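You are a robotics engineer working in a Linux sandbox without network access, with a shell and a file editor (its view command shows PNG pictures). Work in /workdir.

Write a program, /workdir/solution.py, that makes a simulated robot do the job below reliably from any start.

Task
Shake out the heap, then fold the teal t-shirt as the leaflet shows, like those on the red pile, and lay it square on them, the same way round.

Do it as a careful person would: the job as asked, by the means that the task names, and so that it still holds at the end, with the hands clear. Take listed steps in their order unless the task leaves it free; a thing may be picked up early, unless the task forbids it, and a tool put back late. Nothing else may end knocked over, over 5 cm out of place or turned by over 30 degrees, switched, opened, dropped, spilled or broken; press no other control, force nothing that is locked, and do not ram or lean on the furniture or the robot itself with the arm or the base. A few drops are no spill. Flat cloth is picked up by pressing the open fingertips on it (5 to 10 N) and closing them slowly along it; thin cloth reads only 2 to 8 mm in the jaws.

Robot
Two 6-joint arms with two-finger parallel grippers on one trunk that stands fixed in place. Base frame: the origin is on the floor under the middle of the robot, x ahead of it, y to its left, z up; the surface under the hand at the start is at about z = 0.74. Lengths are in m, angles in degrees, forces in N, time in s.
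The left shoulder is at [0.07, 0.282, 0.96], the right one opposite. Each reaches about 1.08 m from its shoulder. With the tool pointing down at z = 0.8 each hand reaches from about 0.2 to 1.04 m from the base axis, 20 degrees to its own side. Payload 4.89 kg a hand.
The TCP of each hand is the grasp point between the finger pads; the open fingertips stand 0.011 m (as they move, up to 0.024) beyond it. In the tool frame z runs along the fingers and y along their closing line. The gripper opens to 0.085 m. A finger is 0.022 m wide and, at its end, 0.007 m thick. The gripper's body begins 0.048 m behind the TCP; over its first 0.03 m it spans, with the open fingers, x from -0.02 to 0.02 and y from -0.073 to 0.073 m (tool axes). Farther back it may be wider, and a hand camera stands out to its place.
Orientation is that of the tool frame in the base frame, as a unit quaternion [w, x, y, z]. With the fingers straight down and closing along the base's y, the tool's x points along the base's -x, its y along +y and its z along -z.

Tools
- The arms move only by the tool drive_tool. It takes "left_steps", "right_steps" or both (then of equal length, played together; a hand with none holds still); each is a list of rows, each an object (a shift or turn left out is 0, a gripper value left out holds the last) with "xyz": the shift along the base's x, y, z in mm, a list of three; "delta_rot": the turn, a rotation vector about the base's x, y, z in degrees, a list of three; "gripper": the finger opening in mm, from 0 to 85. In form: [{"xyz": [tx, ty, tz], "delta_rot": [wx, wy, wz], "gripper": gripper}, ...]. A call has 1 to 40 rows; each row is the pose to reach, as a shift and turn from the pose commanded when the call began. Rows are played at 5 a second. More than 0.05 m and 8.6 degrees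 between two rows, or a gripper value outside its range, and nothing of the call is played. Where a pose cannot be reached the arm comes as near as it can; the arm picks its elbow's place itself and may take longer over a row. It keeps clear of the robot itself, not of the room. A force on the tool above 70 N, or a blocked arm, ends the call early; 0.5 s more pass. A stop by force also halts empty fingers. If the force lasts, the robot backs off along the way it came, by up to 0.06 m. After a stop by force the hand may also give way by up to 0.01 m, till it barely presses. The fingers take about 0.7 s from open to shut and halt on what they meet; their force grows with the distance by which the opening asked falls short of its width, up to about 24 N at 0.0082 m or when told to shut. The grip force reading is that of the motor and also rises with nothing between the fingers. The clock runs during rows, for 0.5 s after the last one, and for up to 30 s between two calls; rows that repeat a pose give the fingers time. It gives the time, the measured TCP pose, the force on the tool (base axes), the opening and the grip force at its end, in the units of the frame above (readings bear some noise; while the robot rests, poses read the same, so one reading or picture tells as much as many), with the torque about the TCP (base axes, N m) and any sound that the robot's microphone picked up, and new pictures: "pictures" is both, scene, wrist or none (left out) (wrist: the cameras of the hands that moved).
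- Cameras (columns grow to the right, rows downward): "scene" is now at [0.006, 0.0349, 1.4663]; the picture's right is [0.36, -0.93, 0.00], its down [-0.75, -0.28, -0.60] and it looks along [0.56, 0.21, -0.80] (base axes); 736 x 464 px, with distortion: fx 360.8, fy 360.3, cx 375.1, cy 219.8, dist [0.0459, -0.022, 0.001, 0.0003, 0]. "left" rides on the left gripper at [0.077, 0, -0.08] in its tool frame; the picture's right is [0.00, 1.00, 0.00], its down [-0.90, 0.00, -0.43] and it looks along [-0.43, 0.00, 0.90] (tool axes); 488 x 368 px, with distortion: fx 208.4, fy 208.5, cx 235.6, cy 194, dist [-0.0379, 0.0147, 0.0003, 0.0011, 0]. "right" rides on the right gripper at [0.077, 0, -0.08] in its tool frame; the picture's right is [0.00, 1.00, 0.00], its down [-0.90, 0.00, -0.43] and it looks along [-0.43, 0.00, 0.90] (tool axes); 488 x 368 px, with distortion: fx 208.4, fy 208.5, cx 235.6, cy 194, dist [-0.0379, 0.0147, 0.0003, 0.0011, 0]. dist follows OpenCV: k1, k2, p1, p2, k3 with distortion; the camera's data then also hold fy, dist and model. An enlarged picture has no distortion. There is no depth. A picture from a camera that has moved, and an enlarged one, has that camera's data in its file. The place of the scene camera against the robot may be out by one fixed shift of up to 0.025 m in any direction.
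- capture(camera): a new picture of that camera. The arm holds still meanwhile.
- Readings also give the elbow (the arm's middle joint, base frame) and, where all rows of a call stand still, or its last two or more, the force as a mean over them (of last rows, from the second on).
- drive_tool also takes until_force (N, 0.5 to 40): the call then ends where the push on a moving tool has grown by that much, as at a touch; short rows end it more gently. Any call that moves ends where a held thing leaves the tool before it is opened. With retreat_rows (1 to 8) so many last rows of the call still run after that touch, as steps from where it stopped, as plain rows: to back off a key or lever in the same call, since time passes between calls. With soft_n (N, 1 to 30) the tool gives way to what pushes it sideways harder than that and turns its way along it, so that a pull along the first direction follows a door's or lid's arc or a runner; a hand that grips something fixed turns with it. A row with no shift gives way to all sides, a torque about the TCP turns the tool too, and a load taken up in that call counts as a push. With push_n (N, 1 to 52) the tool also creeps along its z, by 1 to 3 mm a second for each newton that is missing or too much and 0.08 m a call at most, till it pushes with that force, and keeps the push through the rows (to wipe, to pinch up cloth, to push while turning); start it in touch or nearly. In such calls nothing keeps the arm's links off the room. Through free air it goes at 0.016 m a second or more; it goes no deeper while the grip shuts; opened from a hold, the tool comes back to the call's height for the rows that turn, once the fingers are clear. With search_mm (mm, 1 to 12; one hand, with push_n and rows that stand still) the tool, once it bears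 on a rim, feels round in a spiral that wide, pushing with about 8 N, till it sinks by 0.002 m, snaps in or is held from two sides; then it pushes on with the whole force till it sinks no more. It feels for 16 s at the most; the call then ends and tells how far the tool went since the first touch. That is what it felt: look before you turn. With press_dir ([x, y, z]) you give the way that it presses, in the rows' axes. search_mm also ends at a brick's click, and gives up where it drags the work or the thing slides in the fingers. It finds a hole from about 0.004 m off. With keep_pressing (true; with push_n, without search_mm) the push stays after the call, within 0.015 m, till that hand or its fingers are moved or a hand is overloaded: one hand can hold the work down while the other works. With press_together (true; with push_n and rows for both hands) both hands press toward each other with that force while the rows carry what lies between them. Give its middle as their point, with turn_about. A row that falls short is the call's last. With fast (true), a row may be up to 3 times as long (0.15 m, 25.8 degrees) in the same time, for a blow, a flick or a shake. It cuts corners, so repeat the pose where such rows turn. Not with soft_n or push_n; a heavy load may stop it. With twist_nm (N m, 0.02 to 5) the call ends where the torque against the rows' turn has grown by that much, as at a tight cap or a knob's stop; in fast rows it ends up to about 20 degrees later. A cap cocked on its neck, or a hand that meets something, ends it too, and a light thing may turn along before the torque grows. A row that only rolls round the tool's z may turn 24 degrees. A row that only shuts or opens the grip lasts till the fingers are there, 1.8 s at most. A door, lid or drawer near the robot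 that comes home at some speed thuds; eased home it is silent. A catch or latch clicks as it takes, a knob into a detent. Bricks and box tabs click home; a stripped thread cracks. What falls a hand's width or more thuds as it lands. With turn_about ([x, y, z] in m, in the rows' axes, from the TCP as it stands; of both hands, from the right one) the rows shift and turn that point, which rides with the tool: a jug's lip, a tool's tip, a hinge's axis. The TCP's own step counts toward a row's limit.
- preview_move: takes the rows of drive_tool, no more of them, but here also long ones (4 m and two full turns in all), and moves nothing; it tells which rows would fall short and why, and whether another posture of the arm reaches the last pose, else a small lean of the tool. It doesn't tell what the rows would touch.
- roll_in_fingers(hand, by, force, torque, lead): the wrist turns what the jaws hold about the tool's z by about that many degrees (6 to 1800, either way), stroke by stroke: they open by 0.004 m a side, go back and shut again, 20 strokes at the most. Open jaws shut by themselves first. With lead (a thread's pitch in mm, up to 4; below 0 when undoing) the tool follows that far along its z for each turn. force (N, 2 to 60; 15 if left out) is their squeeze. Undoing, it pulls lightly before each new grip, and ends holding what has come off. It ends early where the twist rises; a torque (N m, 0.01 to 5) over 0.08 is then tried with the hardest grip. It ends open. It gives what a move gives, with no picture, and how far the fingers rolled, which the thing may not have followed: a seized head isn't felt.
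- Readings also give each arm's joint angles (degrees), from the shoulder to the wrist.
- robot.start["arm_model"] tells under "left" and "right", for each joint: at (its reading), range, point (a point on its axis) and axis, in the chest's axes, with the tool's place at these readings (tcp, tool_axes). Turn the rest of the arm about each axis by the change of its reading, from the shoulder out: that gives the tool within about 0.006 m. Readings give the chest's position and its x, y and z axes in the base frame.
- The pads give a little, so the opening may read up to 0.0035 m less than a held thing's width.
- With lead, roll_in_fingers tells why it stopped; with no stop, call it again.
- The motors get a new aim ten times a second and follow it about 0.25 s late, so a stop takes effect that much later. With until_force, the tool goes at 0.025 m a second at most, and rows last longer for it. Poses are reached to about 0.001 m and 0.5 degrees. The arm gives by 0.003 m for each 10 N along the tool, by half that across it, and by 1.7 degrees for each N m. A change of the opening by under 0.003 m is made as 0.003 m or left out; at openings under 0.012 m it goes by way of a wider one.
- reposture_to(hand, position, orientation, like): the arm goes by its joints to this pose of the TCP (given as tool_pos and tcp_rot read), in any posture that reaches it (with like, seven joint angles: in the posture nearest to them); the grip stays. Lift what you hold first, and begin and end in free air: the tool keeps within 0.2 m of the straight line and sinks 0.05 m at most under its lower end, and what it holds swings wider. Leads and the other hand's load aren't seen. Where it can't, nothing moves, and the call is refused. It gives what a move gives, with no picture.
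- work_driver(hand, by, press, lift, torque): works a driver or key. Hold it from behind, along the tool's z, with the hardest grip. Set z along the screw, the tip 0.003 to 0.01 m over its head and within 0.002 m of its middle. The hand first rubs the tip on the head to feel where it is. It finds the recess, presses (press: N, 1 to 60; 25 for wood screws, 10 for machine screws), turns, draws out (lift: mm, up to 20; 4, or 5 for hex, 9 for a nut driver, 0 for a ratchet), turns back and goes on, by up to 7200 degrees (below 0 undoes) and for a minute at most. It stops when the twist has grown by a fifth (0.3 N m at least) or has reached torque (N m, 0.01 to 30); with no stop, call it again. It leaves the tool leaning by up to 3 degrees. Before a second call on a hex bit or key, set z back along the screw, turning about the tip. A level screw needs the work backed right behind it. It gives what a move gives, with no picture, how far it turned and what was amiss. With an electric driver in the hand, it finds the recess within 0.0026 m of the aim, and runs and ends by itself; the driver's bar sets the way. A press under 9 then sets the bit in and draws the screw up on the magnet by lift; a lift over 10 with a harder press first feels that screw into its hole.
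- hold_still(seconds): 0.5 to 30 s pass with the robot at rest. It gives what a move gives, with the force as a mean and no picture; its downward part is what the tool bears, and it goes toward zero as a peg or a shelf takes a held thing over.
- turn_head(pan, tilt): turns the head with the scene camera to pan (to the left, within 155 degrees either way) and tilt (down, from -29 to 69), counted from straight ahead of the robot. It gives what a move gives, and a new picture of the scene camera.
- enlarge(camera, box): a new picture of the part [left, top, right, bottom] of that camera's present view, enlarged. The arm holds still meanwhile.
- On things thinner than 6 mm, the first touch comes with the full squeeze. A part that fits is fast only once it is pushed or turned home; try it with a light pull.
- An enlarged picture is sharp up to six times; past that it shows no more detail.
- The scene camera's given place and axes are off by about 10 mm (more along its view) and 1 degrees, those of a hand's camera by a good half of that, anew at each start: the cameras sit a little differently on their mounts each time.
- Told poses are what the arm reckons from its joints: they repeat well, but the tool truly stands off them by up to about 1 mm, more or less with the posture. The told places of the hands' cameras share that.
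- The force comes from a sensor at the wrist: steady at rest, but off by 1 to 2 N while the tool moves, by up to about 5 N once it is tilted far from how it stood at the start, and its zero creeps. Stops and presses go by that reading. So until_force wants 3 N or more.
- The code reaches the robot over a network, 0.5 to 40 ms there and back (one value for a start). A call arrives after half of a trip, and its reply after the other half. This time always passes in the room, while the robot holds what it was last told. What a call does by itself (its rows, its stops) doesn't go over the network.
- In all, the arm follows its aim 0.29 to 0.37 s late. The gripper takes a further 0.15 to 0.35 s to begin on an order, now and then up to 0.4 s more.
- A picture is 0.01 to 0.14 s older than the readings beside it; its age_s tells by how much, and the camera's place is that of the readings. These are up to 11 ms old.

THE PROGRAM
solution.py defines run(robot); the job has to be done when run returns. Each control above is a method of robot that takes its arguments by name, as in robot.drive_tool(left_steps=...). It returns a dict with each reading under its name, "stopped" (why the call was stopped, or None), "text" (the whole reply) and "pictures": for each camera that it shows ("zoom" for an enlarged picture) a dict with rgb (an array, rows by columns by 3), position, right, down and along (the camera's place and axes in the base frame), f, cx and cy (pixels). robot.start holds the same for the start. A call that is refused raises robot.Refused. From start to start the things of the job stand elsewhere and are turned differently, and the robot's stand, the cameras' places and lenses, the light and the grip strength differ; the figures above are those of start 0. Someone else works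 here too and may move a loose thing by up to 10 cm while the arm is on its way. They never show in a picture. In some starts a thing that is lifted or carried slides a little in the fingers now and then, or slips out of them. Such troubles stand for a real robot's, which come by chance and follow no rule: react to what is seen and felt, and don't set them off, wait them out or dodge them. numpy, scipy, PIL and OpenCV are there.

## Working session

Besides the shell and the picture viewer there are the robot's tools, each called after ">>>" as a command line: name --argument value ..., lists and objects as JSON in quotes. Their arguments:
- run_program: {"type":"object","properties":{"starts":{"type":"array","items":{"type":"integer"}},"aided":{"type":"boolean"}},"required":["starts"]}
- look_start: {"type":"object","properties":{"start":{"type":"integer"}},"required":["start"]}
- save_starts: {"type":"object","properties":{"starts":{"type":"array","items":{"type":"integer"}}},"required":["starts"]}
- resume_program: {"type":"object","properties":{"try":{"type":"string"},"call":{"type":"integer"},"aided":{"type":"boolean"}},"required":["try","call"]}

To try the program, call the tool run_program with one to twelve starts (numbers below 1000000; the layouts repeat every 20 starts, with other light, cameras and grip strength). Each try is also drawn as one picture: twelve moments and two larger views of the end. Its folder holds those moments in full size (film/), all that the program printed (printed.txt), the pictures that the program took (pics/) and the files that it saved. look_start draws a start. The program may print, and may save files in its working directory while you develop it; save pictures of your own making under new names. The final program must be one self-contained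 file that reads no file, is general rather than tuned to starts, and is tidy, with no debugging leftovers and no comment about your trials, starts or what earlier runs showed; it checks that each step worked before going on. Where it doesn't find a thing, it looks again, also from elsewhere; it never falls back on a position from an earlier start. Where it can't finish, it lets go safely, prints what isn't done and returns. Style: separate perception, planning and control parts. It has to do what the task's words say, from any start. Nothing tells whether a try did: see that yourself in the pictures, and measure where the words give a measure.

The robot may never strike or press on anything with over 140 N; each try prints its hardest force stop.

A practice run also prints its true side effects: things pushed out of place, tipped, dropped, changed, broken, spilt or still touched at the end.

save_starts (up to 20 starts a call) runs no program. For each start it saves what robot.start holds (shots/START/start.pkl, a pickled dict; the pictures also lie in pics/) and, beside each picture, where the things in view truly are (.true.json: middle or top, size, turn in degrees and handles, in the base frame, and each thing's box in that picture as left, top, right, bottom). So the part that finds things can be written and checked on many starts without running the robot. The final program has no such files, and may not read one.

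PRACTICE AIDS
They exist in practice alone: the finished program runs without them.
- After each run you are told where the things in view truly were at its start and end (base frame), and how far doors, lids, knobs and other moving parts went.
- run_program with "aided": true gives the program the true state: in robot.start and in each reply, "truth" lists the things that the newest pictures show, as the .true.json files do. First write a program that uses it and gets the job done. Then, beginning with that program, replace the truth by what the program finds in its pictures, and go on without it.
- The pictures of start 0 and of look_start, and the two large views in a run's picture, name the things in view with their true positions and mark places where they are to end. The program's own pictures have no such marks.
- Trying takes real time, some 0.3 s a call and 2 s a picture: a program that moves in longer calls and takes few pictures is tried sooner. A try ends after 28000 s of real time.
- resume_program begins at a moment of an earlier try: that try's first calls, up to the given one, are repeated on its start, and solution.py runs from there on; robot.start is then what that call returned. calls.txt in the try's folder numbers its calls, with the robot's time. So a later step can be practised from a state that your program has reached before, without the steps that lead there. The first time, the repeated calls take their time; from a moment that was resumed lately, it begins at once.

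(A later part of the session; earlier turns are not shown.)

```bash
cd /workdir && ls && wc -l src/*.py dev/*.py && cat src/a_head.py src/b_camera.py
```

```text
__pycache__
dev
pics
runs
shots
solution.py
src
src_old
start0
v
   103 src/a_head.py
    99 src/b_camera.py
   286 src/c_perceive.py
   334 src/d_plan.py
   151 src/e_control.py
   339 src/f_job.py
    13 dev/all.py
    22 dev/c1.py
    17 dev/c2.py
    44 dev/dry.py
    25 dev/e1.py
    66 dev/e2.py
    52 dev/e3.py
   130 dev/e4.py
   165 dev/e5.py
    43 dev/hook.py
    85 dev/lib.py
    19 dev/montage.py
    18 dev/p1.py
    16 dev/rep.py
    11 dev/s3.py
    15 dev/sheet.py
    10 dev/t1.py
    13 dev/t2.py
    19 dev/t3.py
     8 dev/t4.py
     8 dev/var.py
    15 dev/vis.py
    38 dev/wrap.py
  2164 total
"""Shake out a teal t-shirt, fold it as the leaflet shows and lay it on the red pile."""
import math
from dataclasses import dataclass, replace

import cv2
import numpy as np
from scipy import ndimage, optimize, spatial
from scipy.spatial.transform import Rotation

HANDS = ("left", "right")
TABLE_Z = 0.74
TIP = 0.024  # from the TCP to the ends of nearly shut fingers
UP = np.array([0.0, 0.0, 1.0])


class Trouble(Exception):
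    """The job cannot go on; the text says why."""


class Spoiled(Trouble):
    """A step went wrong in a way that starting afresh can mend."""


# ---------------------------------------------------------------- geometry

def unit(v):
    v = np.asarray(v, float)
    return v / np.linalg.norm(v)


def azimuth(v):
    return math.degrees(math.atan2(v[1], v[0]))


def heading(angle):
    return np.array([math.cos(math.radians(angle)), math.sin(math.radians(angle))])


def left_of(v):
    return np.array([-v[1], v[0]])


def wrap(angle, centre=0.0, period=360.0):
    return (angle - centre + period / 2) % period - period / 2 + centre


def at_height(xy, z):
    return np.array([xy[0], xy[1], z], float)


def middle_of(points):
    return (points.min(0) + points.max(0)) / 2


def outside(outline, xy):
    """How far a point lies outside an outline; below zero within it."""
    if len(outline) < 3:
        return math.inf
    return -cv2.pointPolygonTest(outline.astype(np.float32), (float(xy[0]), float(xy[1])), True)


def attitude(yaw=0.0, lean=0.0, toward=0.0):
    """Fingers down, turned by yaw, then the wrist leant by `lean` toward an azimuth."""
    tilt = Rotation.from_rotvec(math.radians(lean) * at_height(left_of(heading(toward)), 0))
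    return tilt * Rotation.from_euler("z", yaw, degrees=True) * Rotation.from_quat([0, 1, 0, 0])


@dataclass(frozen=True)
class Frame:
    """A place and a heading on the table; u runs along the heading and v to its left."""
    origin: np.ndarray
    angle: float

    def turn(self, uv):
        u = heading(self.angle)
        return np.asarray(uv, float) @ np.array([u, left_of(u)])

    def world(self, uv):
        return self.origin + self.turn(uv)

    def local(self, xy):
        u = heading(self.angle)
        return (np.asarray(xy, float)[..., :2] - self.origin) @ np.array([u, left_of(u)]).T


def mean_frame(frames):
    return Frame(np.mean([f.origin for f in frames], 0), azimuth(sum(heading(f.angle) for f in frames)))


@dataclass(frozen=True)
class Pose:
    """Where the fingertips are and how the tool stands; `grip` is an opening in mm or None."""
    tip: np.ndarray
    rot: Rotation
    grip: float = None

    @property
    def tcp(self):
        return self.tip - self.rot.apply([0, 0, TIP])

    def moved(self, shift, grip=None):
        return Pose(self.tip + np.asarray(shift, float), self.rot, grip)


# ---------------------------------------------------------------- perception: cameras

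class View:
    """One picture with its camera, set right by a mount error (shift and rotation vector)."""

    def __init__(self, picture, error=np.zeros(6)):
        self.picture = picture
        self.rgb = picture["rgb"]
        self.position = np.asarray(picture["position"], float) + error[:3]
        axes = np.array([picture[key] for key in ("right", "down", "along")], float)
        self.axes = Rotation.from_rotvec(error[3:]).apply(axes)
        self.focal = np.array([picture["f"], picture.get("fy", picture["f"])], float)
        self.centre = np.array([picture["cx"], picture["cy"]], float)
        self.dist = np.asarray(picture.get("dist", np.zeros(5)), float)

    def project(self, points):
        d = (np.asarray(points, float) - self.position) @ self.axes.T
        depth = np.maximum(d[..., 2], 1e-3)
        x, y = np.clip(d[..., 0] / depth, -1.6, 1.6), np.clip(d[..., 1] / depth, -1.6, 1.6)
        k1, k2, p1, p2, k3 = self.dist
        r2 = x * x + y * y
        gain = 1 + r2 * (k1 + r2 * (k2 + r2 * k3))
        bent = np.stack([x * gain + 2 * p1 * x * y + p2 * (r2 + 2 * x * x),
                         y * gain + p1 * (r2 + 2 * y * y) + 2 * p2 * x * y], -1)
        return self.centre + self.focal * bent

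    def rays(self, pixels):
        flat = ((np.asarray(pixels, float) - self.centre) / self.focal).reshape(-1, 1, 2)
        flat = cv2.undistortPoints(flat, np.eye(3), self.dist)[:, 0]
        return np.c_[flat, np.ones(len(flat))] @ self.axes

    def on_plane(self, pixels, z):
        rays = self.rays(pixels)
        return (self.position + rays * ((z - self.position[2]) / rays[:, 2:]))[:, :2]

    def box_around(self, points):
        pixels = self.project(points)
        size = np.array(self.rgb.shape[1::-1]) - 1
        low = np.clip(pixels.min(0), 0, size - 24)
        high = np.clip(pixels.max(0), low + 24, size)
        return [int(v) for v in (*low, *high)]


def fingertip_corners(pose):
    """The corners of the end of two shut fingers."""
    return pose.tip + pose.rot.apply([[x, y, z] for x in (-0.011, 0.011)
                                      for y in (-0.0065, 0.0065) for z in (-0.008, 0)])


def tip_marks(pixels, along):
    """How far an outline reaches along a direction, and its middle across it."""
    across = pixels @ left_of(along)
    return np.array([(pixels @ along).max(), (across.min() + across.max()) / 2])


def find_fingertip(view, pose):
    """The direction of the shut black fingers in a picture and their tip's marks, or None."""
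    tip, back = view.project([pose.tip, pose.tip - pose.rot.apply([0, 0, 0.01])])
    along, per_cm = unit(tip - back), np.linalg.norm(tip - back)
    rgb = cv2.GaussianBlur(view.rgb, (0, 0), 1.0).astype(float)
    bright, chroma = rgb.max(2), np.ptp(rgb, axis=2)
    dark = (bright < 0.58 * np.percentile(bright, 70)) & (chroma < 0.32 * bright + 6)
    dark = ndimage.binary_opening(ndimage.binary_closing(dark, iterations=2), iterations=2)
    labels, count = ndimage.label(dark)
    if not count:
        return None
    pixels = np.argwhere(labels == 1 + np.argmax(np.bincount(labels.ravel())[1:]))[:, ::-1].astype(float)
    pixels = pixels[np.linalg.norm(pixels - tip, axis=1) < 7 * per_cm]
    if len(pixels) < per_cm ** 2:
        return None
    depth = (pixels @ along).max() - pixels @ along
    end = pixels[depth < np.ptp(view.project(fingertip_corners(pose)) @ along)]
    width = np.ptp(end @ left_of(along))
    expected = np.ptp(view.project(fingertip_corners(pose)) @ left_of(along))
    return (along, tip_marks(end, along)) if 0.7 < width / expected < 1.35 else None


def fit_mount_error(sightings):
    """The camera error that explains (picture, pose, direction, marks) of fingertips."""
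    def misses(error, chosen):
        out = []
        for picture, pose, along, marks in chosen:
            view = View(picture, error)
            per_mm = view.focal[0] * 0.001 / np.linalg.norm(pose.tip - view.position)
            out.append((tip_marks(view.project(fingertip_corners(pose)), along) - marks) / per_mm)
        return np.ravel(out)

    def solve(chosen):
        return optimize.least_squares(
            lambda error: np.r_[error[:3] / 0.02, error[3:] / math.radians(1.0), misses(error, chosen)],
            np.zeros(6), x_scale=0.01)

    best = solve(sightings)
    while len(sightings) > 3 and np.abs(misses(best.x, sightings)).max() > 1.5:
        subsets = [sightings[:k] + sightings[k + 1:] for k in range(len(sightings))]
        best, sightings = min(((solve(subset), subset) for subset in subsets), key=lambda found: found[0].cost)
    return best.x
```

```bash
cd /workdir && cat src/c_perceive.py
```

```text
# ---------------------------------------------------------------- perception: things on the table

# The t-shirt's pattern: u from the hem to the collar, v to the left.
HALF_PATTERN = {"hem": (0.0, 0.166), "armpit": (0.259, 0.166), "cuff": (0.247, 0.207),
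                "tip": (0.335, 0.26), "shoulder": (0.41, 0.135), "neck": (0.448, 0.055),
                "nape": (0.433, 0.025)}
FOLD_V = 0.09  # half the width of the folded shirt


def pattern(folded=()):
    """The outline's corners by (name, side), with the sides in `folded` (+1 left, -1 right) turned in."""
    def half(side):
        points = dict(HALF_PATTERN)
        if side in folded:
            points = {"hem": (0.0, FOLD_V), "armpit": (0.259, FOLD_V), "shoulder": (0.43, FOLD_V),
                      "neck": points["neck"], "nape": points["nape"]}
        return [((name, side), np.array([u, side * v])) for name, (u, v) in points.items()]

    return dict(half(-1) + half(1)[::-1])


def resample(polygon, step=0.003):
    ring = np.vstack([polygon, polygon[:1]])
    run = np.r_[0, np.cumsum(np.linalg.norm(np.diff(ring, axis=0), axis=1))]
    at = np.arange(0, run[-1], step)
    return np.c_[np.interp(at, run, ring[:, 0]), np.interp(at, run, ring[:, 1])]


def area_of(polygon):
    return cv2.contourArea(np.asarray(polygon, np.float32))


def smooth_rgb(view):
    return [channel.astype(float) for channel in cv2.split(cv2.GaussianBlur(view.rgb, (0, 0), 0.8))]


def teal_mask(view):
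    r, g, b = smooth_rgb(view)
    bluish = (g > 1.12 * r + 3) & (b > 0.95 * r) & (b < 1.25 * g)
    if not bluish.any():
        return bluish
    return bluish & (b < 1.13 * np.percentile(b[bluish] / g[bluish], 40) * g + 2)


def red_mask(view):
    r, g, b = smooth_rgb(view)
    return (r > 1.6 * g + 4) & (b > 0.62 * g) & (r > 1.5 * b)


def blobs(view, mask, z, least_area):
    """The outlines of a mask's patches on the level plane z, largest first."""
    mask = ndimage.binary_opening(mask, iterations=1)
    contours = cv2.findContours(mask.astype(np.uint8), cv2.RETR_EXTERNAL, cv2.CHAIN_APPROX_NONE)[0]
    outlines = [view.on_plane(c[:, 0], z) for c in contours
                if len(c) > 20 and (view.rays(c[:, 0])[:, 2] < -0.15).all()]
    outlines = sorted((o for o in outlines if area_of(o) > least_area), key=area_of, reverse=True)
    return [resample(o) for o in outlines]


def print_share(view):
    """The share of the largest teal patch in a picture that is white print."""
    labels, count = ndimage.label(ndimage.binary_opening(teal_mask(view)))
    if not count:
        return 0.0
    inside = ndimage.binary_fill_holes(labels == 1 + np.argmax(np.bincount(labels.ravel())[1:]))
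    r, g, b = smooth_rgb(view)
    dimmest = np.minimum(np.minimum(r, g), b)
    white = inside & (dimmest > 1.8 * np.median(dimmest[inside]) + 12) & (dimmest > 0.62 * np.maximum(r, g))
    return white.sum() / inside.sum()


class TopView:
    """A picture redrawn on a grid over the plane of the table."""
    step = 0.004
    xs, ys = np.arange(0.08, 1.2, step), np.arange(-1.0, 0.9, step)

    def __init__(self, view):
        self.grid = np.stack(np.meshgrid(self.xs, self.ys, indexing="ij"), -1)
        pixels = view.project(np.dstack([self.grid, np.full(self.grid.shape[:2], TABLE_Z)])).astype(np.float32)
        top = cv2.remap(cv2.GaussianBlur(view.rgb, (0, 0), 0.7), pixels[..., 0], pixels[..., 1],
                        cv2.INTER_LINEAR, borderMode=cv2.BORDER_REPLICATE).astype(float) + 4
        r, g, b = np.moveaxis(top, 2, 0)
        self.colour = np.dstack([np.log(top.mean(2)), 3 * np.log(r / b), 5 * np.log(r / g)])
        self.cloth = ndimage.binary_dilation((g > 1.05 * r) & (g > 0.9 * b) | (r > 1.6 * g), iterations=5)

    def edge(self, axis, along, search):
        """The first long straight step in colour on a search along x (axis 0) or y (axis 1)."""
        values, others = (self.xs, self.ys) if axis == 0 else (self.ys, self.xs)
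        change = np.linalg.norm(np.roll(self.colour, 2, axis) - np.roll(self.colour, -2, axis), axis=2)
        change = np.ma.masked_array(change, self.cloth).swapaxes(0, axis)
        profile = np.ma.median(change[:, slice(*np.searchsorted(others, along))], axis=1).filled(0)
        order = np.arange(*np.searchsorted(values, sorted(search)))[::1 if search[0] < search[1] else -1]
        first = np.argmax(profile[order] > 0.5 * min(profile[order].max(), 0.7))
        return values[order[first + np.argmax(profile[order[first:first + 3]])]]


@dataclass
class Table:
    near: float
    far: float
    left: float
    width: float = 1.2

    def margin(self, xy):
        """How far points lie inside the table's edges."""
        x, y = np.asarray(xy, float)[..., 0], np.asarray(xy, float)[..., 1]
        return np.min([x - self.near, self.far - x, self.left - y, y - self.left + self.width], axis=0)


def find_table(view):
    top = TopView(view)
    near = top.edge(0, (-0.3, 0.3), (0.5, 0.1))
    far = top.edge(0, (0.0, 0.35), (near + 0.45, 1.18))
    return Table(near, far, top.edge(1, (near + 0.1, far - 0.05), (0.3, 0.88)))


def find_leaflet(view, table):
    """The outline of the part of the table that the pale leaflet covers or hides."""
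    top = TopView(view)
    x, y = top.grid[..., 0], top.grid[..., 1]
    searched = (table.margin(top.grid) > 0.02) & (x > table.near + 0.2) & (y > -0.6)
    wood = np.median(top.colour[searched & ~top.cloth, 1])
    pale = searched & (top.colour[..., 1] < wood - 0.5) & (top.colour[..., 2] > -0.4)
    labels, count = ndimage.label(ndimage.binary_opening(pale, iterations=2))
    sizes = np.bincount(labels[x > table.near + 0.45], minlength=count + 1)[1:]
    if not count or sizes.max() * top.step ** 2 < 0.01:
        return np.zeros((0, 2))
    points = top.grid[labels == 1 + np.argmax(sizes)]
    return resample(points[spatial.ConvexHull(points).vertices], 0.01)


@dataclass
class Scene:
    """The table, and the outlines of what stands on it besides the shirt."""
    table: Table
    leaflet: np.ndarray
    pile: np.ndarray

    def left_of_things(self, pile_gap, leaflet_gap):
        """The y from which on the table is free by these gaps."""
        return max(self.pile[:, 1].max() + pile_gap, self.leaflet[:, 1].max(initial=-1.0) + leaflet_gap)


def find_pile(view, table):
    found = [o for o in blobs(view, red_mask(view), TABLE_Z + 0.02, 0.001) if table.margin(o.mean(0)) > 0.02]
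    return found[0] if found else None


def find_shirt(view, scene, z):
    """The outline of the largest teal patch on the table that is not printed on the leaflet, or None."""
    found = [o for o in blobs(view, teal_mask(view), z, 0.004)
             if scene.table.margin(o.mean(0)) > -0.02 and outside(scene.leaflet, o.mean(0)) > 0]
    return found[0] if found else None


@dataclass
class Fit:
    """The pattern laid over an outline: as a whole (frame) and corner by corner."""
    frame: Frame
    corners: dict
    misfit: float  # the gap between outline and rigid pattern that 97 % of both stay under
    cover: float   # the outline's area over the pattern's


def rigid_fit(source, target):
    a, b = source - source.mean(0), target - target.mean(0)
    angle = math.degrees(math.atan2((a[:, 0] * b[:, 1] - a[:, 1] * b[:, 0]).sum(), (a * b).sum()))
    return Frame(target.mean(0) - Frame(np.zeros(2), angle).world(source.mean(0)), angle)


def fit_pattern(outline, shape, angles):
    """Fits a pattern to an outline, trying each of the given headings."""
    corners = np.array(list(shape.values()))
    model = resample(corners)
    model_tree, outline_tree = spatial.cKDTree(model), spatial.cKDTree(outline)
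    best = None
    for angle in angles:
        frame = Frame(outline.mean(0) - Frame(np.zeros(2), angle).world(model.mean(0)), angle)
        for _ in range(25):
            gap_out, to_model = model_tree.query(frame.local(outline))
            gap_in, to_outline = outline_tree.query(frame.world(model))
            gaps = np.r_[gap_out, gap_in]
            close = gaps < max(0.004, 3 * np.median(gaps))
            frame = rigid_fit(np.vstack([model[to_model], model])[close],
                              np.vstack([outline, outline[to_outline]])[close])
        score = np.minimum(gaps, 0.03).mean()
        if best is None or score < best[0]:
            best = (score, frame, np.percentile(gaps, 97))
    _, frame, misfit = best
    bent = bend_to_outline(frame.world(corners), outline)
    return Fit(frame, dict(zip(shape, bent)), misfit, area_of(outline) / area_of(corners))


def bend_to_outline(rigid, outline):
    """Lets a polygon's corners give way until its sides lie on the outline."""
    count = len(rigid)
    following = (np.arange(count) + 1) % count
    sides = np.kron(np.eye(count)[following] - np.eye(count), np.eye(2))
    corners, rows = rigid, np.arange(len(outline))
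    for reach in (0.03, 0.02, 0.012, 0.008, 0.008):
        edges = corners[following] - corners
        share = np.clip(((outline[:, None] - corners) * edges).sum(2) / (edges ** 2).sum(1), 0, 1)
        gaps = np.linalg.norm(corners + share[..., None] * edges - outline[:, None], axis=2)
        k = gaps.argmin(1)
        normals = edges[k][:, ::-1] * [1, -1] / np.linalg.norm(edges[k], axis=1)[:, None]
        weight = (gaps[rows, k] < reach)[:, None]
        data = np.zeros((len(outline), count, 2))
        data[rows, k] = normals * (1 - share[rows, k])[:, None]
        data[rows, following[k]] = normals * share[rows, k][:, None]
        matrix = np.vstack([data.reshape(len(outline), -1) * weight, 0.3 * sides, 0.02 * np.eye(2 * count)])
        wanted = np.r_[(normals * outline * weight).sum(1), 0.3 * sides @ rigid.ravel(), 0.02 * rigid.ravel()]
        corners = np.linalg.lstsq(matrix, wanted, rcond=None)[0].reshape(-1, 2)
    return corners


def find_hem(outline):
    """The frame of a hem that lies free, with both side seams square to it, or None."""
    polygon = cv2.approxPolyDP(outline.astype(np.float32), 0.014, True)[:, 0].astype(float)
    for start, end in zip(polygon, np.roll(polygon, -1, axis=0)):
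        if not 0.2 < np.linalg.norm(end - start) < 0.37:
            continue
        middle = (start + end) / 2
        inward = left_of(end - start) * np.sign(left_of(end - start) @ (outline.mean(0) - middle))
        frame = Frame(middle, azimuth(inward))
        u, v = frame.local(outline).T
        along = (np.abs(u) < 0.03) & (np.abs(v) < 0.1)
        slope, offset = np.polyfit(v[along], u[along], 1)
        frame = Frame(frame.world([offset, 0]), frame.angle - math.degrees(math.atan(slope)))
        u, v = frame.local(outline).T
        seams = [v[(u > 0.045) & (u < 0.14) & (side * v > 0)] for side in (1, -1)]
        if u.min() < -0.025 or min(map(len, seams)) < 20 or max(map(np.std, seams)) > 0.008:
            continue
        left, right = map(np.median, seams)
        if abs(left - right - 2 * HALF_PATTERN["hem"][1]) < 0.035:
            return Frame(frame.world([0, (left + right) / 2]), frame.angle)
    return None


@dataclass
class Box:
    """A folded shirt's rectangle; its frame lies in the middle and heads for the collar."""
    frame: Frame
    length: float
    width: float

    def beyond(self, points):
        """How far the farthest of some points lies outside the rectangle."""
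        return (np.abs(self.frame.local(points)) - [self.length / 2, self.width / 2]).max()

    def corners(self):
        return self.frame.world(np.array([[1, 1], [1, -1], [-1, -1], [-1, 1]]) * [self.length / 2, self.width / 2])


def fit_box(outline, angle):
    """The rectangle whose sides lie on an outline's, with a heading near the given one."""
    def sides_at(trial):
        frame = Frame(outline.mean(0), trial)
        uv = frame.local(outline)
        off, half = uv - middle_of(uv), np.ptp(uv, axis=0) / 2
        middle = np.abs(off) < 0.7 * half
        groups = [uv[middle[:, 1] & (off[:, 0] < 0), 0], uv[middle[:, 0] & (off[:, 1] < 0), 1],
                  uv[middle[:, 0] & (off[:, 1] > 0), 1]]
        if min(len(g) for g in groups) < 3:
            return math.inf, frame, (*uv.min(0), *uv.max(0)[::-1])
        rough = sum(np.abs(g - np.median(g)).sum() for g in groups) / sum(len(g) for g in groups)
        return rough, frame, (*(np.median(g) for g in groups), np.percentile(uv[:, 0], 98))

    _, frame, (back, right, left, front) = min((sides_at(angle + d) for d in np.arange(-25, 25.1, 0.5)),
                                               key=lambda found: found[0])
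    middle = frame.world([(back + front) / 2, (right + left) / 2])
    return Box(Frame(middle, frame.angle), front - back, left - right)


def collar_heading(outline):
    """Of a folded shirt's four sides, the collar's is the one that is scalloped."""
    angle = cv2.minAreaRect(outline.astype(np.float32))[2]

    def scallop(trial):
        uv = Frame(outline.mean(0), trial).local(outline)
        uv = uv - middle_of(uv)
        front = uv[uv[:, 0] > 0]
        return front[:, 0].max() - np.median(front[np.abs(front[:, 1]) < 0.025, 0]) + 0.2 * np.ptp(uv[:, 0])

    return wrap(max((angle + 90 * k for k in range(4)), key=scallop))
```

```bash
cd /workdir && cat src/d_plan.py
```

```text
# ---------------------------------------------------------------- planning: what the arms can do

SIDE = {"left": 1, "right": -1}
ARM_BASE = {hand: np.array([0.06, 0.42 * side]) for hand, side in SIDE.items()}
LEAST_STRETCH, FULL_STRETCH = 0.14, 0.806
HOVER = 0.08
REST = {hand: Pose(np.array([0.55, 0.29 * side, 1.2]), attitude()) for hand, side in SIDE.items()}
ASIDE = {hand: Pose(np.array([0.35, 0.7 * side, 1.2]), attitude()) for hand, side in SIDE.items()}
SHOW_FINGERS = [((0.62, 0.36, 0.91), (0.38, -0.30, 0.91)), ((0.38, 0.34, 0.91), (0.36, -0.08, 0.91)),
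                ((0.56, 0.34, 1.12), (0.60, 0.05, 0.91))]


def other(hand):
    return HANDS[1 - HANDS.index(hand)]


def over(xy, height):
    return at_height(xy, TABLE_Z + height)


def together(steps):
    """Turns a list of {hand: pose} into one way for each hand."""
    return {hand: [step[hand] for step in steps] for hand in steps[0]}


def stretch(hand, pose):
    """How far an arm has to stretch between its second and fourth joints for a pose."""
    along = pose.rot.apply([0, 0, 1])
    wrist = pose.tcp - 0.242 * along - at_height(ARM_BASE[hand], 0.96)
    offset = math.degrees(math.asin(min(1.0, 0.134 / np.hypot(*wrist[:2]))))
    out = at_height(heading(azimuth(wrist) + SIDE[hand] * offset), 0)
    end = wrist - 0.1 * unit(np.cross(along, at_height(left_of(out), 0)))
    return math.hypot(end @ out, end[2])


def within_reach(hand, pose):
    """The same fingertips, with the wrist leant toward the arm's base as little as it takes."""
    toward = azimuth(ARM_BASE[hand] - pose.tip[:2])
    for lean in range(0, 61, 2):
        leant = replace(pose, rot=attitude(0, lean, toward) * attitude().inv() * pose.rot)
        if stretch(hand, leant) < FULL_STRETCH:
            break
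    return leant


def way_to_rest(hand, pose, rest):
    """Up and away, unwinding the wrist the way it was wound."""
    yaw = wrap(azimuth(pose.rot.apply([-1, 0, 0])), azimuth(pose.tip[:2] - ARM_BASE[hand]))
    between = at_height(0.7 * pose.tip + 0.3 * rest.tip, max(1.03, pose.tip[2]))
    return [Pose(between, attitude(yaw / 2)), rest]


def showing_pose(hand, spot, eye):
    """Shut fingers at a spot, turned so that the head camera sees their tips from the side."""
    ray = spot - eye
    steep = math.degrees(math.atan2(np.hypot(*ray[:2]), -ray[2]))
    return Pose(spot, attitude(azimuth(ray) - 90 * SIDE[hand], max(0.0, 60 - steep), azimuth(ray)), 0)


def viewing_pose(spot, yaw):
    """The hand camera right above a spot and looking down on it."""
    rot = attitude(yaw, 14, yaw)
    return Pose(at_height(spot, 1.13) - rot.apply([0.077, 0, -0.08 - TIP]), rot, 85)


@dataclass
class Grasp:
    """A pinch at the cloth's edge: a point of the edge, the way out of the cloth, and the jaws."""
    edge: np.ndarray
    outward: np.ndarray
    about: float = 0.0  # of the two yaws that shut the jaws along `outward`, the one nearer to this
    width: float = 0.030
    rim: float = 0.006  # cloth left under the outer fingertip

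    @property
    def yaw(self):
        return wrap(azimuth(self.outward) - 90, self.about, 180)

    @property
    def spot(self):
        return self.edge - self.outward * (self.rim + self.width / 2)

    @property
    def held(self):
        """The point of the cloth that comes under the inner fingertip."""
        return self.edge - self.outward * (self.rim + self.width)

    def pose(self, height):
        return Pose(over(self.spot, height), attitude(self.yaw), self.width * 1000)

    def is_free(self, hand, scene):
        return (LEAST_STRETCH < stretch(hand, self.pose(0)) < FULL_STRETCH and scene.table.margin(self.edge) > 0
                and outside(scene.leaflet, self.spot) > 0.07 and outside(scene.pile, self.spot) > 0.025)


# ---------------------------------------------------------------- planning: shaking out

SHIRT_LENGTH = HALF_PATTERN["neck"][0]
SHIRT_DIAGONAL = 0.53
HEM_HOLD = 0.14


def corner_grasp(hand, outline, merit, scene, missed):
    """A pinch at the point of an outline with the most merit that the hand can get at, or None."""
    for tip in outline[np.argsort(-merit)[:len(outline) // 2]]:
        nearby = outline[np.linalg.norm(outline - tip, axis=1) < 0.04].mean(0)
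        if np.linalg.norm(tip - nearby) < 0.002 or outside(outline, nearby) > 0:
            continue
        grasp = Grasp(tip, unit(tip - nearby), azimuth(tip - ARM_BASE[hand]), 0.036, 0.010)
        if grasp.is_free(hand, scene) and all(np.linalg.norm(grasp.spot - spot) > 0.025 for spot in missed):
            return grasp
    return None


def far_end(hand, outline, point, scene, missed):
    return corner_grasp(hand, outline, np.linalg.norm(outline - point[:2], axis=1), scene, missed)


def two_corners(outline, scene, missed):
    """Pinches at the corner that stands out farthest from the robot and at the end opposite it, or None."""
    aside = outline[:, 1] - middle_of(outline)[1]
    merit = outline[:, 0] + 0.5 * np.abs(aside)
    hand = "left" if aside[np.argmax(merit)] > 0 else "right"
    first = corner_grasp(hand, outline, merit, scene, missed)
    second = first and far_end(other(hand), outline, first.edge, scene, missed)
    if not second or (first.spot - second.spot)[1] * SIDE[hand] < 0.15:
        return None
    return {hand: first, other(hand): second}


def hem_grasps(hem, apart):
    """Two pinches on a hem, `apart` to either side of its middle, with the hand cameras outward."""
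    across = left_of(heading(wrap(hem.angle, 0, 180)))
    return {hand: Grasp(hem.origin + side * apart * across, -heading(hem.angle), -90 * side)
            for hand, side in SIDE.items()}


def spread_line(scene):
    """The y at which the spread shirt lies clear of the pile and the leaflet."""
    return min(max(scene.left_of_things(0.285, 0.25), 0.05), scene.table.left - 0.28)


def near_end(scene):
    """The x at which the spread shirt begins."""
    return max(scene.table.near + 0.035, 0.29)


def hem_line(scene, onward):
    """The x at which the hem is let go after a lay away from the robot (onward 1) or toward it (-1)."""
    if onward > 0:
        return near_end(scene) + SHIRT_LENGTH - 0.02
    base_x, base_y = ARM_BASE["left"]
    clear_of_base = base_x + math.sqrt(max(0.0, 0.27 ** 2 - (base_y - spread_line(scene) - HEM_HOLD) ** 2))
    return max(near_end(scene) + 0.02, clear_of_base + 0.045)


def shake_rows(hand, pose, swing):
    return [within_reach(hand, pose.moved(share * np.array(swing))) for share in (1, -0.7, 1, -0.7, 0, 0)]


def trail_way(scene):
    """Lifts the shirt by one point, then lays it down in a long trail across the table."""
    x = max(scene.table.near + 0.24, 0.45)
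    end = min(max(scene.left_of_things(0.04, -1.0), -0.14) + SHIRT_DIAGONAL + 0.03, scene.table.left - 0.07)
    return [Pose(over((x, end - back * SHIRT_DIAGONAL), rise * SHIRT_DIAGONAL + 0.03), attitude())
            for back, rise in ((0.96, 1.05), (0.94, 0.9), (0.47, 0.37), (0.0, 0.0))]


def curtain(x, y, height, span, yaw):
    """Both hands side by side, `span` apart; each is turned outward by `yaw`."""
    return {hand: Pose(over((x, y + side * span / 2), height), attitude(-yaw * side)) for hand, side in SIDE.items()}


def lay_ways(start, end, y, depth, span, yaw):
    """Lets cloth that hangs `depth` deep touch down at x = start and draws it out to x = end."""
    return together([curtain(start + share * (end - start), y, rise * depth + 0.022, span, yaw)
                     for share, rise in ((0.0, 1.05), (0.06, 0.9), (0.55, 0.36), (0.93, 0.02), (1.0, 0.0))])


def stroke_way(start, end, yaw, heights):
    """Shut fingers pass just over the cloth, which lays down whatever stands up."""
    places = [(start, 0.06), (start, heights[0]), (end, heights[1]), (end + 0.01 * unit(end - start), 0.07)]
    return [Pose(over(xy, height), attitude(yaw), 0) for xy, height in places]


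# ---------------------------------------------------------------- planning: folding

FOLD_U = 0.215
FOLD_ARC = [(0.15, 0.30, 0.0), (0.35, 0.62, 0.2), (0.5, 0.75, 0.45), (0.7, 0.60, 0.7), (0.88, 0.30, 0.9), (1.0, 0.0, 1.0)]
FOLDING_Y = 0.10  # both hands reach the left side of a shirt that lies no farther left
CUFF_STROKE = (0.018, 0.014)
HEM_STROKE = (0.022, 0.017)


def folding_shift(shirt, scene):
    """How the shirt has to be drawn, once its right side is folded in, for both hands to reach the rest."""
    x, y = shirt.frame.world([SHIRT_LENGTH / 2, 0])
    goal = max(scene.left_of_things(0.13, 0.15), FOLDING_Y - 0.04)
    if y < max(FOLDING_Y, goal + 0.02):
        return None
    return np.array([min(0.0, near_end(scene) + SHIRT_LENGTH / 2 - x), goal - y])


@dataclass
class Flap:
    """A pinched part of the shirt and the line that it is folded over."""
    grasp: Grasp
    line: Frame  # heads across the fold line, the way the flap goes
    short: float  # what the bend and the pinch take up
    lean: float
    height: float

    def mirrored(self, xy):
        return self.line.world(self.line.local(xy) * [-1, 1])

    @property
    def outward(self):
        return self.mirrored(self.grasp.edge + self.grasp.outward) - self.mirrored(self.grasp.edge)

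    @property
    def turn(self):
        return wrap(azimuth(self.outward) - azimuth(self.grasp.outward), 0, 180)

    def way(self):
        """Over the fold line in an arc; the jaws turn to the mirror image of their line."""
        radius = -self.line.local(self.grasp.held)[0]
        travel = self.line.turn([2 * radius - self.short, 0])
        return [Pose(over(self.grasp.spot + travel * share, rise * radius + self.height * share),
                     attitude(self.grasp.yaw + self.turn * share, self.lean * tilt, azimuth(self.outward)), 0)
                for share, rise, tilt in FOLD_ARC]

    def stroke(self, heights):
        edge = self.mirrored(self.grasp.edge)
        return stroke_way(edge - 0.07 * self.outward, edge + 0.005 * self.outward, self.grasp.yaw + self.turn, heights)


def side_flaps(shirt, side):
    """The cuff's and the hem corner's flap by hand; the hand on that side takes the farther one."""
    corners = {name: point for (name, its_side), point in shirt.corners.items() if its_side == side}
    line = Frame(shirt.frame.world([0, side * FOLD_V]), shirt.frame.angle - 90 * side)
    cuff, seam = corners["tip"] - corners["cuff"], unit(corners["armpit"] - corners["hem"])
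    sleeve = Flap(Grasp(corners["cuff"] + 0.62 * cuff, side * left_of(unit(cuff))), line, 0.014, 25, 0.02)
    hem = Flap(Grasp(corners["hem"] + 0.016 * seam, side * left_of(seam)), line, 0.006, 15, 0.02)
    own = "left" if shirt.frame.turn([0, side])[1] > 0 else "right"
    sleeve_hand = own if sleeve.grasp.edge[0] > hem.grasp.edge[0] else other(own)
    return {sleeve_hand: sleeve, other(sleeve_hand): hem}


def hem_flaps(strip):
    hem = Frame((strip.corners["hem", 1] + strip.corners["hem", -1]) / 2, strip.frame.angle)
    line = Frame(strip.frame.world([FOLD_U, 0]), strip.frame.angle)
    return {hand: Flap(grasp, line, 0.004, 8, 0.026) for hand, grasp in hem_grasps(hem, 0.058).items()}


def release_way(pose, onward):
    """Strokes on over the tab that was held, so that it falls flat."""
    return [pose.moved(at_height(reach * onward, rise)) for reach, rise in ((0.02, 0.006), (0.045, 0.016), (0.045, 0.06))]


# ---------------------------------------------------------------- planning: turning over

PILE_HEIGHT = 0.042
PACKET_SIZE = (0.225, 0.188)
SCOOP_LEAN, SCOOP_SKEW, SCOOP_OPENING, SCOOP_DEPTH = 48.0, 15.0, 0.05, 0.022
SCOOP_U = 0.17  # from the packet's folded end
TOUCH_DOWN, LAY_HEIGHT, LAY_ROLL, LAY_TOWARD, LAY_SKEW = 0.01, 0.02, 120.0, 62.0, 10.0


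def turning_place(scene):
    """Where the packet has room on both sides, with its collar toward the robot."""
    y = max(scene.left_of_things(0.2, 0.16), 0.03)
    return Frame(np.array([max(0.56, scene.table.near + 0.2), y]), 184 + 90 * (y - 0.03))


def side_hold(frame, hand, u, v, height, roll, toward):
    """Fingers that point in from a packet's side and are rolled about themselves: 0 before the turn, 180 after."""
    side = SIDE[hand]
    return Pose(over(frame.world([u, side * v]), height),
                attitude(frame.angle - side * (180 - roll), SCOOP_LEAN, frame.angle + side * toward), 0)


@dataclass
class Scoop:
    """A grip on a packet's side by its faces: the lower finger slides under it along the table."""
    packet: Box
    hand: str

    @property
    def frame(self):
        """Lies on the folded end and heads away from the collar."""
        return Frame(self.packet.frame.world([-self.packet.length / 2, 0]), wrap(self.packet.frame.angle - 180))

    def pose(self, inside, height):
        """The pose with the lower fingertip `inside` the edge and `height` over the table."""
        edge = side_hold(self.frame, self.hand, -SCOOP_U, self.packet.width / 2, height, SCOOP_SKEW, 90 + SCOOP_SKEW)
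        inward = at_height(-heading(self.frame.angle + SIDE[self.hand] * (90 + SCOOP_SKEW)), 0)
        up = inward * math.cos(math.radians(SCOOP_LEAN)) + UP * math.sin(math.radians(SCOOP_LEAN))
        shorter = edge.rot.apply([0, 0, 0.013 * (SCOOP_OPENING / 0.085) ** 2.2])
        return edge.moved(inward * inside + up * (SCOOP_OPENING / 2 + 0.007) + shorter, SCOOP_OPENING * 1000)

    def approach(self):
        angle, side = self.frame.angle, SIDE[self.hand]
        halfway = attitude(angle - 90 * side, SCOOP_LEAN / 2, angle + 90 * side)
        return [replace(self.pose(-0.03, 0.16), rot=halfway), self.pose(-0.015, 0.06)]


@dataclass
class Hold:
    """The packet between both hands: half their distance, and how deep it hangs from them."""
    half: float
    depth: float

    def ways(self, frame, steps):
        return {hand: [side_hold(frame, hand, u, self.half, *rest) for u, *rest in steps] for hand in HANDS}

    def lift(self, frame):
        """Raises the collar end until the packet hangs."""
        d, skew = self.depth, SCOOP_SKEW
        return self.ways(frame, [(-0.92 * d, 0.38 * d, skew + 15, 90 + 0.8 * skew),
                                 (-0.7 * d, 0.75 * d, skew + 35, 90 + 0.5 * skew),
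                                 (-0.5 * d, 1.05 * d, 70, 90), (-0.5 * d, d + PILE_HEIGHT + 0.05, 90, 90)])

    def carry(self, pile):
        return self.ways(pile.frame, [(TOUCH_DOWN - pile.length / 2, PILE_HEIGHT + self.depth + 0.035, LAY_ROLL, LAY_TOWARD)])

    def lay(self, pile, length):
        """Sets the folded end on the pile's and rolls the packet down toward the pile's collar."""
        start, end = TOUCH_DOWN - pile.length / 2, self.depth - length / 2
        return self.ways(pile.frame, [
            (start + share * (end - start), PILE_HEIGHT + LAY_HEIGHT * share + rise * self.depth,
             LAY_ROLL + rolled * (180 - LAY_SKEW - LAY_ROLL), LAY_TOWARD + rolled ** 2 * (90 - LAY_SKEW - LAY_TOWARD))
            for share, rise, rolled in ((0, 1, 0), (0.2, 0.9, 0.25), (0.5, 0.72, 0.55), (0.8, 0.42, 0.85), (1, 0, 1))])
```

```bash
cd /workdir && cat src/e_control.py
```

```text
# ---------------------------------------------------------------- control: arms and cameras

class Arms:
    """Moves the two hands through poses given in the base frame."""

    def __init__(self, robot):
        self.robot = robot
        self.reading = robot.start

    def pose(self, hand):
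        w, x, y, z = self.reading[hand + "_tcp_rot"]
        rot = Rotation.from_quat([x, y, z, w])
        return Pose(np.array(self.reading[hand + "_tool_pos"]) + rot.apply([0, 0, TIP]), rot)

    def holds(self, hand):
        return 0.0006 < self.reading[hand + "_opening"] < 0.018

    def check_hold(self, hands, when):
        if not all(self.holds(hand) for hand in hands):
            raise Spoiled(f"the shirt was not in the fingers {when}")

    def _steps(self, tracks):
        steps = {}
        for hand, track in tracks.items():
            now, rows = self.pose(hand), []
            for pose in track:
                rows.append({"xyz": ((pose.tcp - now.tcp) * 1000).tolist(),
                             "delta_rot": (pose.rot * now.rot.inv()).as_rotvec(degrees=True).tolist()})
                if pose.grip is not None:
                    rows[-1]["gripper"] = float(pose.grip)
            steps[hand + "_steps"] = rows
        return steps

    def play(self, tracks, **options):
        """Plays one pose a row; False if the robot stopped early."""
        for first in range(0, len(next(iter(tracks.values()))), 40):
            part = {hand: track[first:first + 40] for hand, track in tracks.items()}
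            try:
                self.reading = self.robot.drive_tool(**self._steps(part), **options)
            except self.robot.Refused as refusal:
                raise Spoiled(f"a move was refused: {refusal}") from refusal
            if self.reading["stopped"]:
                return False
        return True

    def tracks(self, ways, stride, twist):
        """Rows that lead the hands together through their waypoints in even steps."""
        now = {hand: self.pose(hand) for hand in ways}
        tracks = {hand: [] for hand in ways}
        for goals in zip(*ways.values()):
            goals = dict(zip(ways, goals))
            turns = {hand: (goals[hand].rot * now[hand].rot.inv()).as_rotvec() for hand in ways}
            count = max(1, *(math.ceil(max(np.linalg.norm(goals[hand].tcp - now[hand].tcp) / stride,
                                           math.degrees(np.linalg.norm(turns[hand])) / twist) - 1e-6)
                             for hand in ways))
            for hand, goal in goals.items():
                for share in np.arange(1, count + 1) / count:
                    tracks[hand].append(Pose(now[hand].tip + share * (goal.tip - now[hand].tip),
                                             Rotation.from_rotvec(share * turns[hand]) * now[hand].rot, goal.grip))
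            now = goals
        return tracks

    def attempt(self, ways, speed):
        """Goes through waypoints at about `speed` m/s; True if the last ones were reached."""
        ways = {hand: [within_reach(hand, pose) for pose in (way if isinstance(way, list) else [way])]
                for hand, way in ways.items()}
        fast = speed > 0.225
        tracks = self.tracks(ways, speed / 5, 20.0 if fast else 8.0)
        return self.play(tracks, fast=fast) and all(self.is_at(hand, way[-1]) for hand, way in ways.items())

    def move(self, ways, speed):
        if not self.attempt(ways, speed):
            raise Spoiled("a hand did not get where it had to go")

    def is_at(self, hand, goal):
        now = self.pose(hand)
        return np.linalg.norm(now.tip - goal.tip) < 0.015 and (now.rot * goal.rot.inv()).magnitude() < 0.15

    def rise(self, hands, height, speed=0.3):
        self.attempt({hand: self.pose(hand).moved(height * UP) for hand in hands}, speed)

    def rest(self, hands=HANDS, poses=REST):
        away = [hand for hand in hands if not self.is_at(hand, poses[hand])]
        ways = {hand: way_to_rest(hand, self.pose(hand), poses[hand]) for hand in away}
        if ways and not self.attempt(ways, 0.65):
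            for hand in away:
                self.attempt({hand: poses[hand]}, 0.4)

    def set_grip(self, hands, opening):
        self.play({hand: [replace(self.pose(hand), grip=opening)] for hand in hands})

    def pinch(self, widths, force=7.5):
        """Presses the open fingertips on the cloth and shuts them along it."""
        self.play({hand: [replace(self.pose(hand), grip=grip) for grip in (width, width, 0)]
                   for hand, width in widths.items()}, push_n=force, press_dir=[0, 0, -1])

    def tauten(self, widest, step, slack):
        """Draws the hands apart until the cloth between them pulls, then eases off; gives their distance."""
        gap = self.pose("left").tip - self.pose("right").tip
        apart = at_height(unit(gap[:2]), 0)
        shifts = np.arange(step, max(2 * step, (widest - np.linalg.norm(gap)) / 2), step)
        self.play({hand: [self.pose(hand).moved(side * shift * apart) for shift in shifts]
                   for hand, side in SIDE.items()}, until_force=3)
        self.play({hand: [self.pose(hand).moved(-side * slack * apart)] for hand, side in SIDE.items()})
        return np.linalg.norm(self.pose("left").tip - self.pose("right").tip)

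    def shake(self, hands, swing):
        self.play({hand: shake_rows(hand, self.pose(hand), swing) for hand in hands}, fast=True)
        self.check_hold(hands, "after shaking")


class Eyes:
    """The head camera, calibrated on the robot's own fingertips, and the hand cameras."""

    def __init__(self, robot):
        self.robot = robot
        self.error = np.zeros(6)
        self.wide = None

    def aim(self, pan):
        self.wide = self.robot.turn_head(pan=pan, tilt=50)["pictures"]["scene"]

    def whole(self):
        return View(self.robot.capture(camera="scene")["pictures"]["scene"], self.error)

    def around(self, points):
        box = View(self.wide, self.error).box_around(points)
        return View(self.robot.enlarge(camera="scene", box=box)["pictures"]["zoom"], self.error)

    def from_hand(self, hand):
        return View(self.robot.capture(camera=hand)["pictures"][hand])

    def calibrate(self, arms):
        sightings, self.error = [], np.zeros(6)
        for spots in 2 * SHOW_FINGERS:
            if len(sightings) >= 5:
                break
            arms.attempt({hand: showing_pose(hand, np.array(spot), self.wide["position"])
                          for hand, spot in zip(HANDS, spots)}, 0.6)
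            arms.set_grip(HANDS, 0)
            for hand in HANDS:
                pose = arms.pose(hand)
                view = self.around(pose.tip + 0.07 * np.vstack([np.eye(3), -np.eye(3)]))
                found = find_fingertip(view, pose)
                if found:
                    sightings.append((view.picture, pose, *found))
        if len(sightings) < 3:
            raise Trouble("the head camera does not see the fingertips")
        self.error = fit_mount_error(sightings)
```

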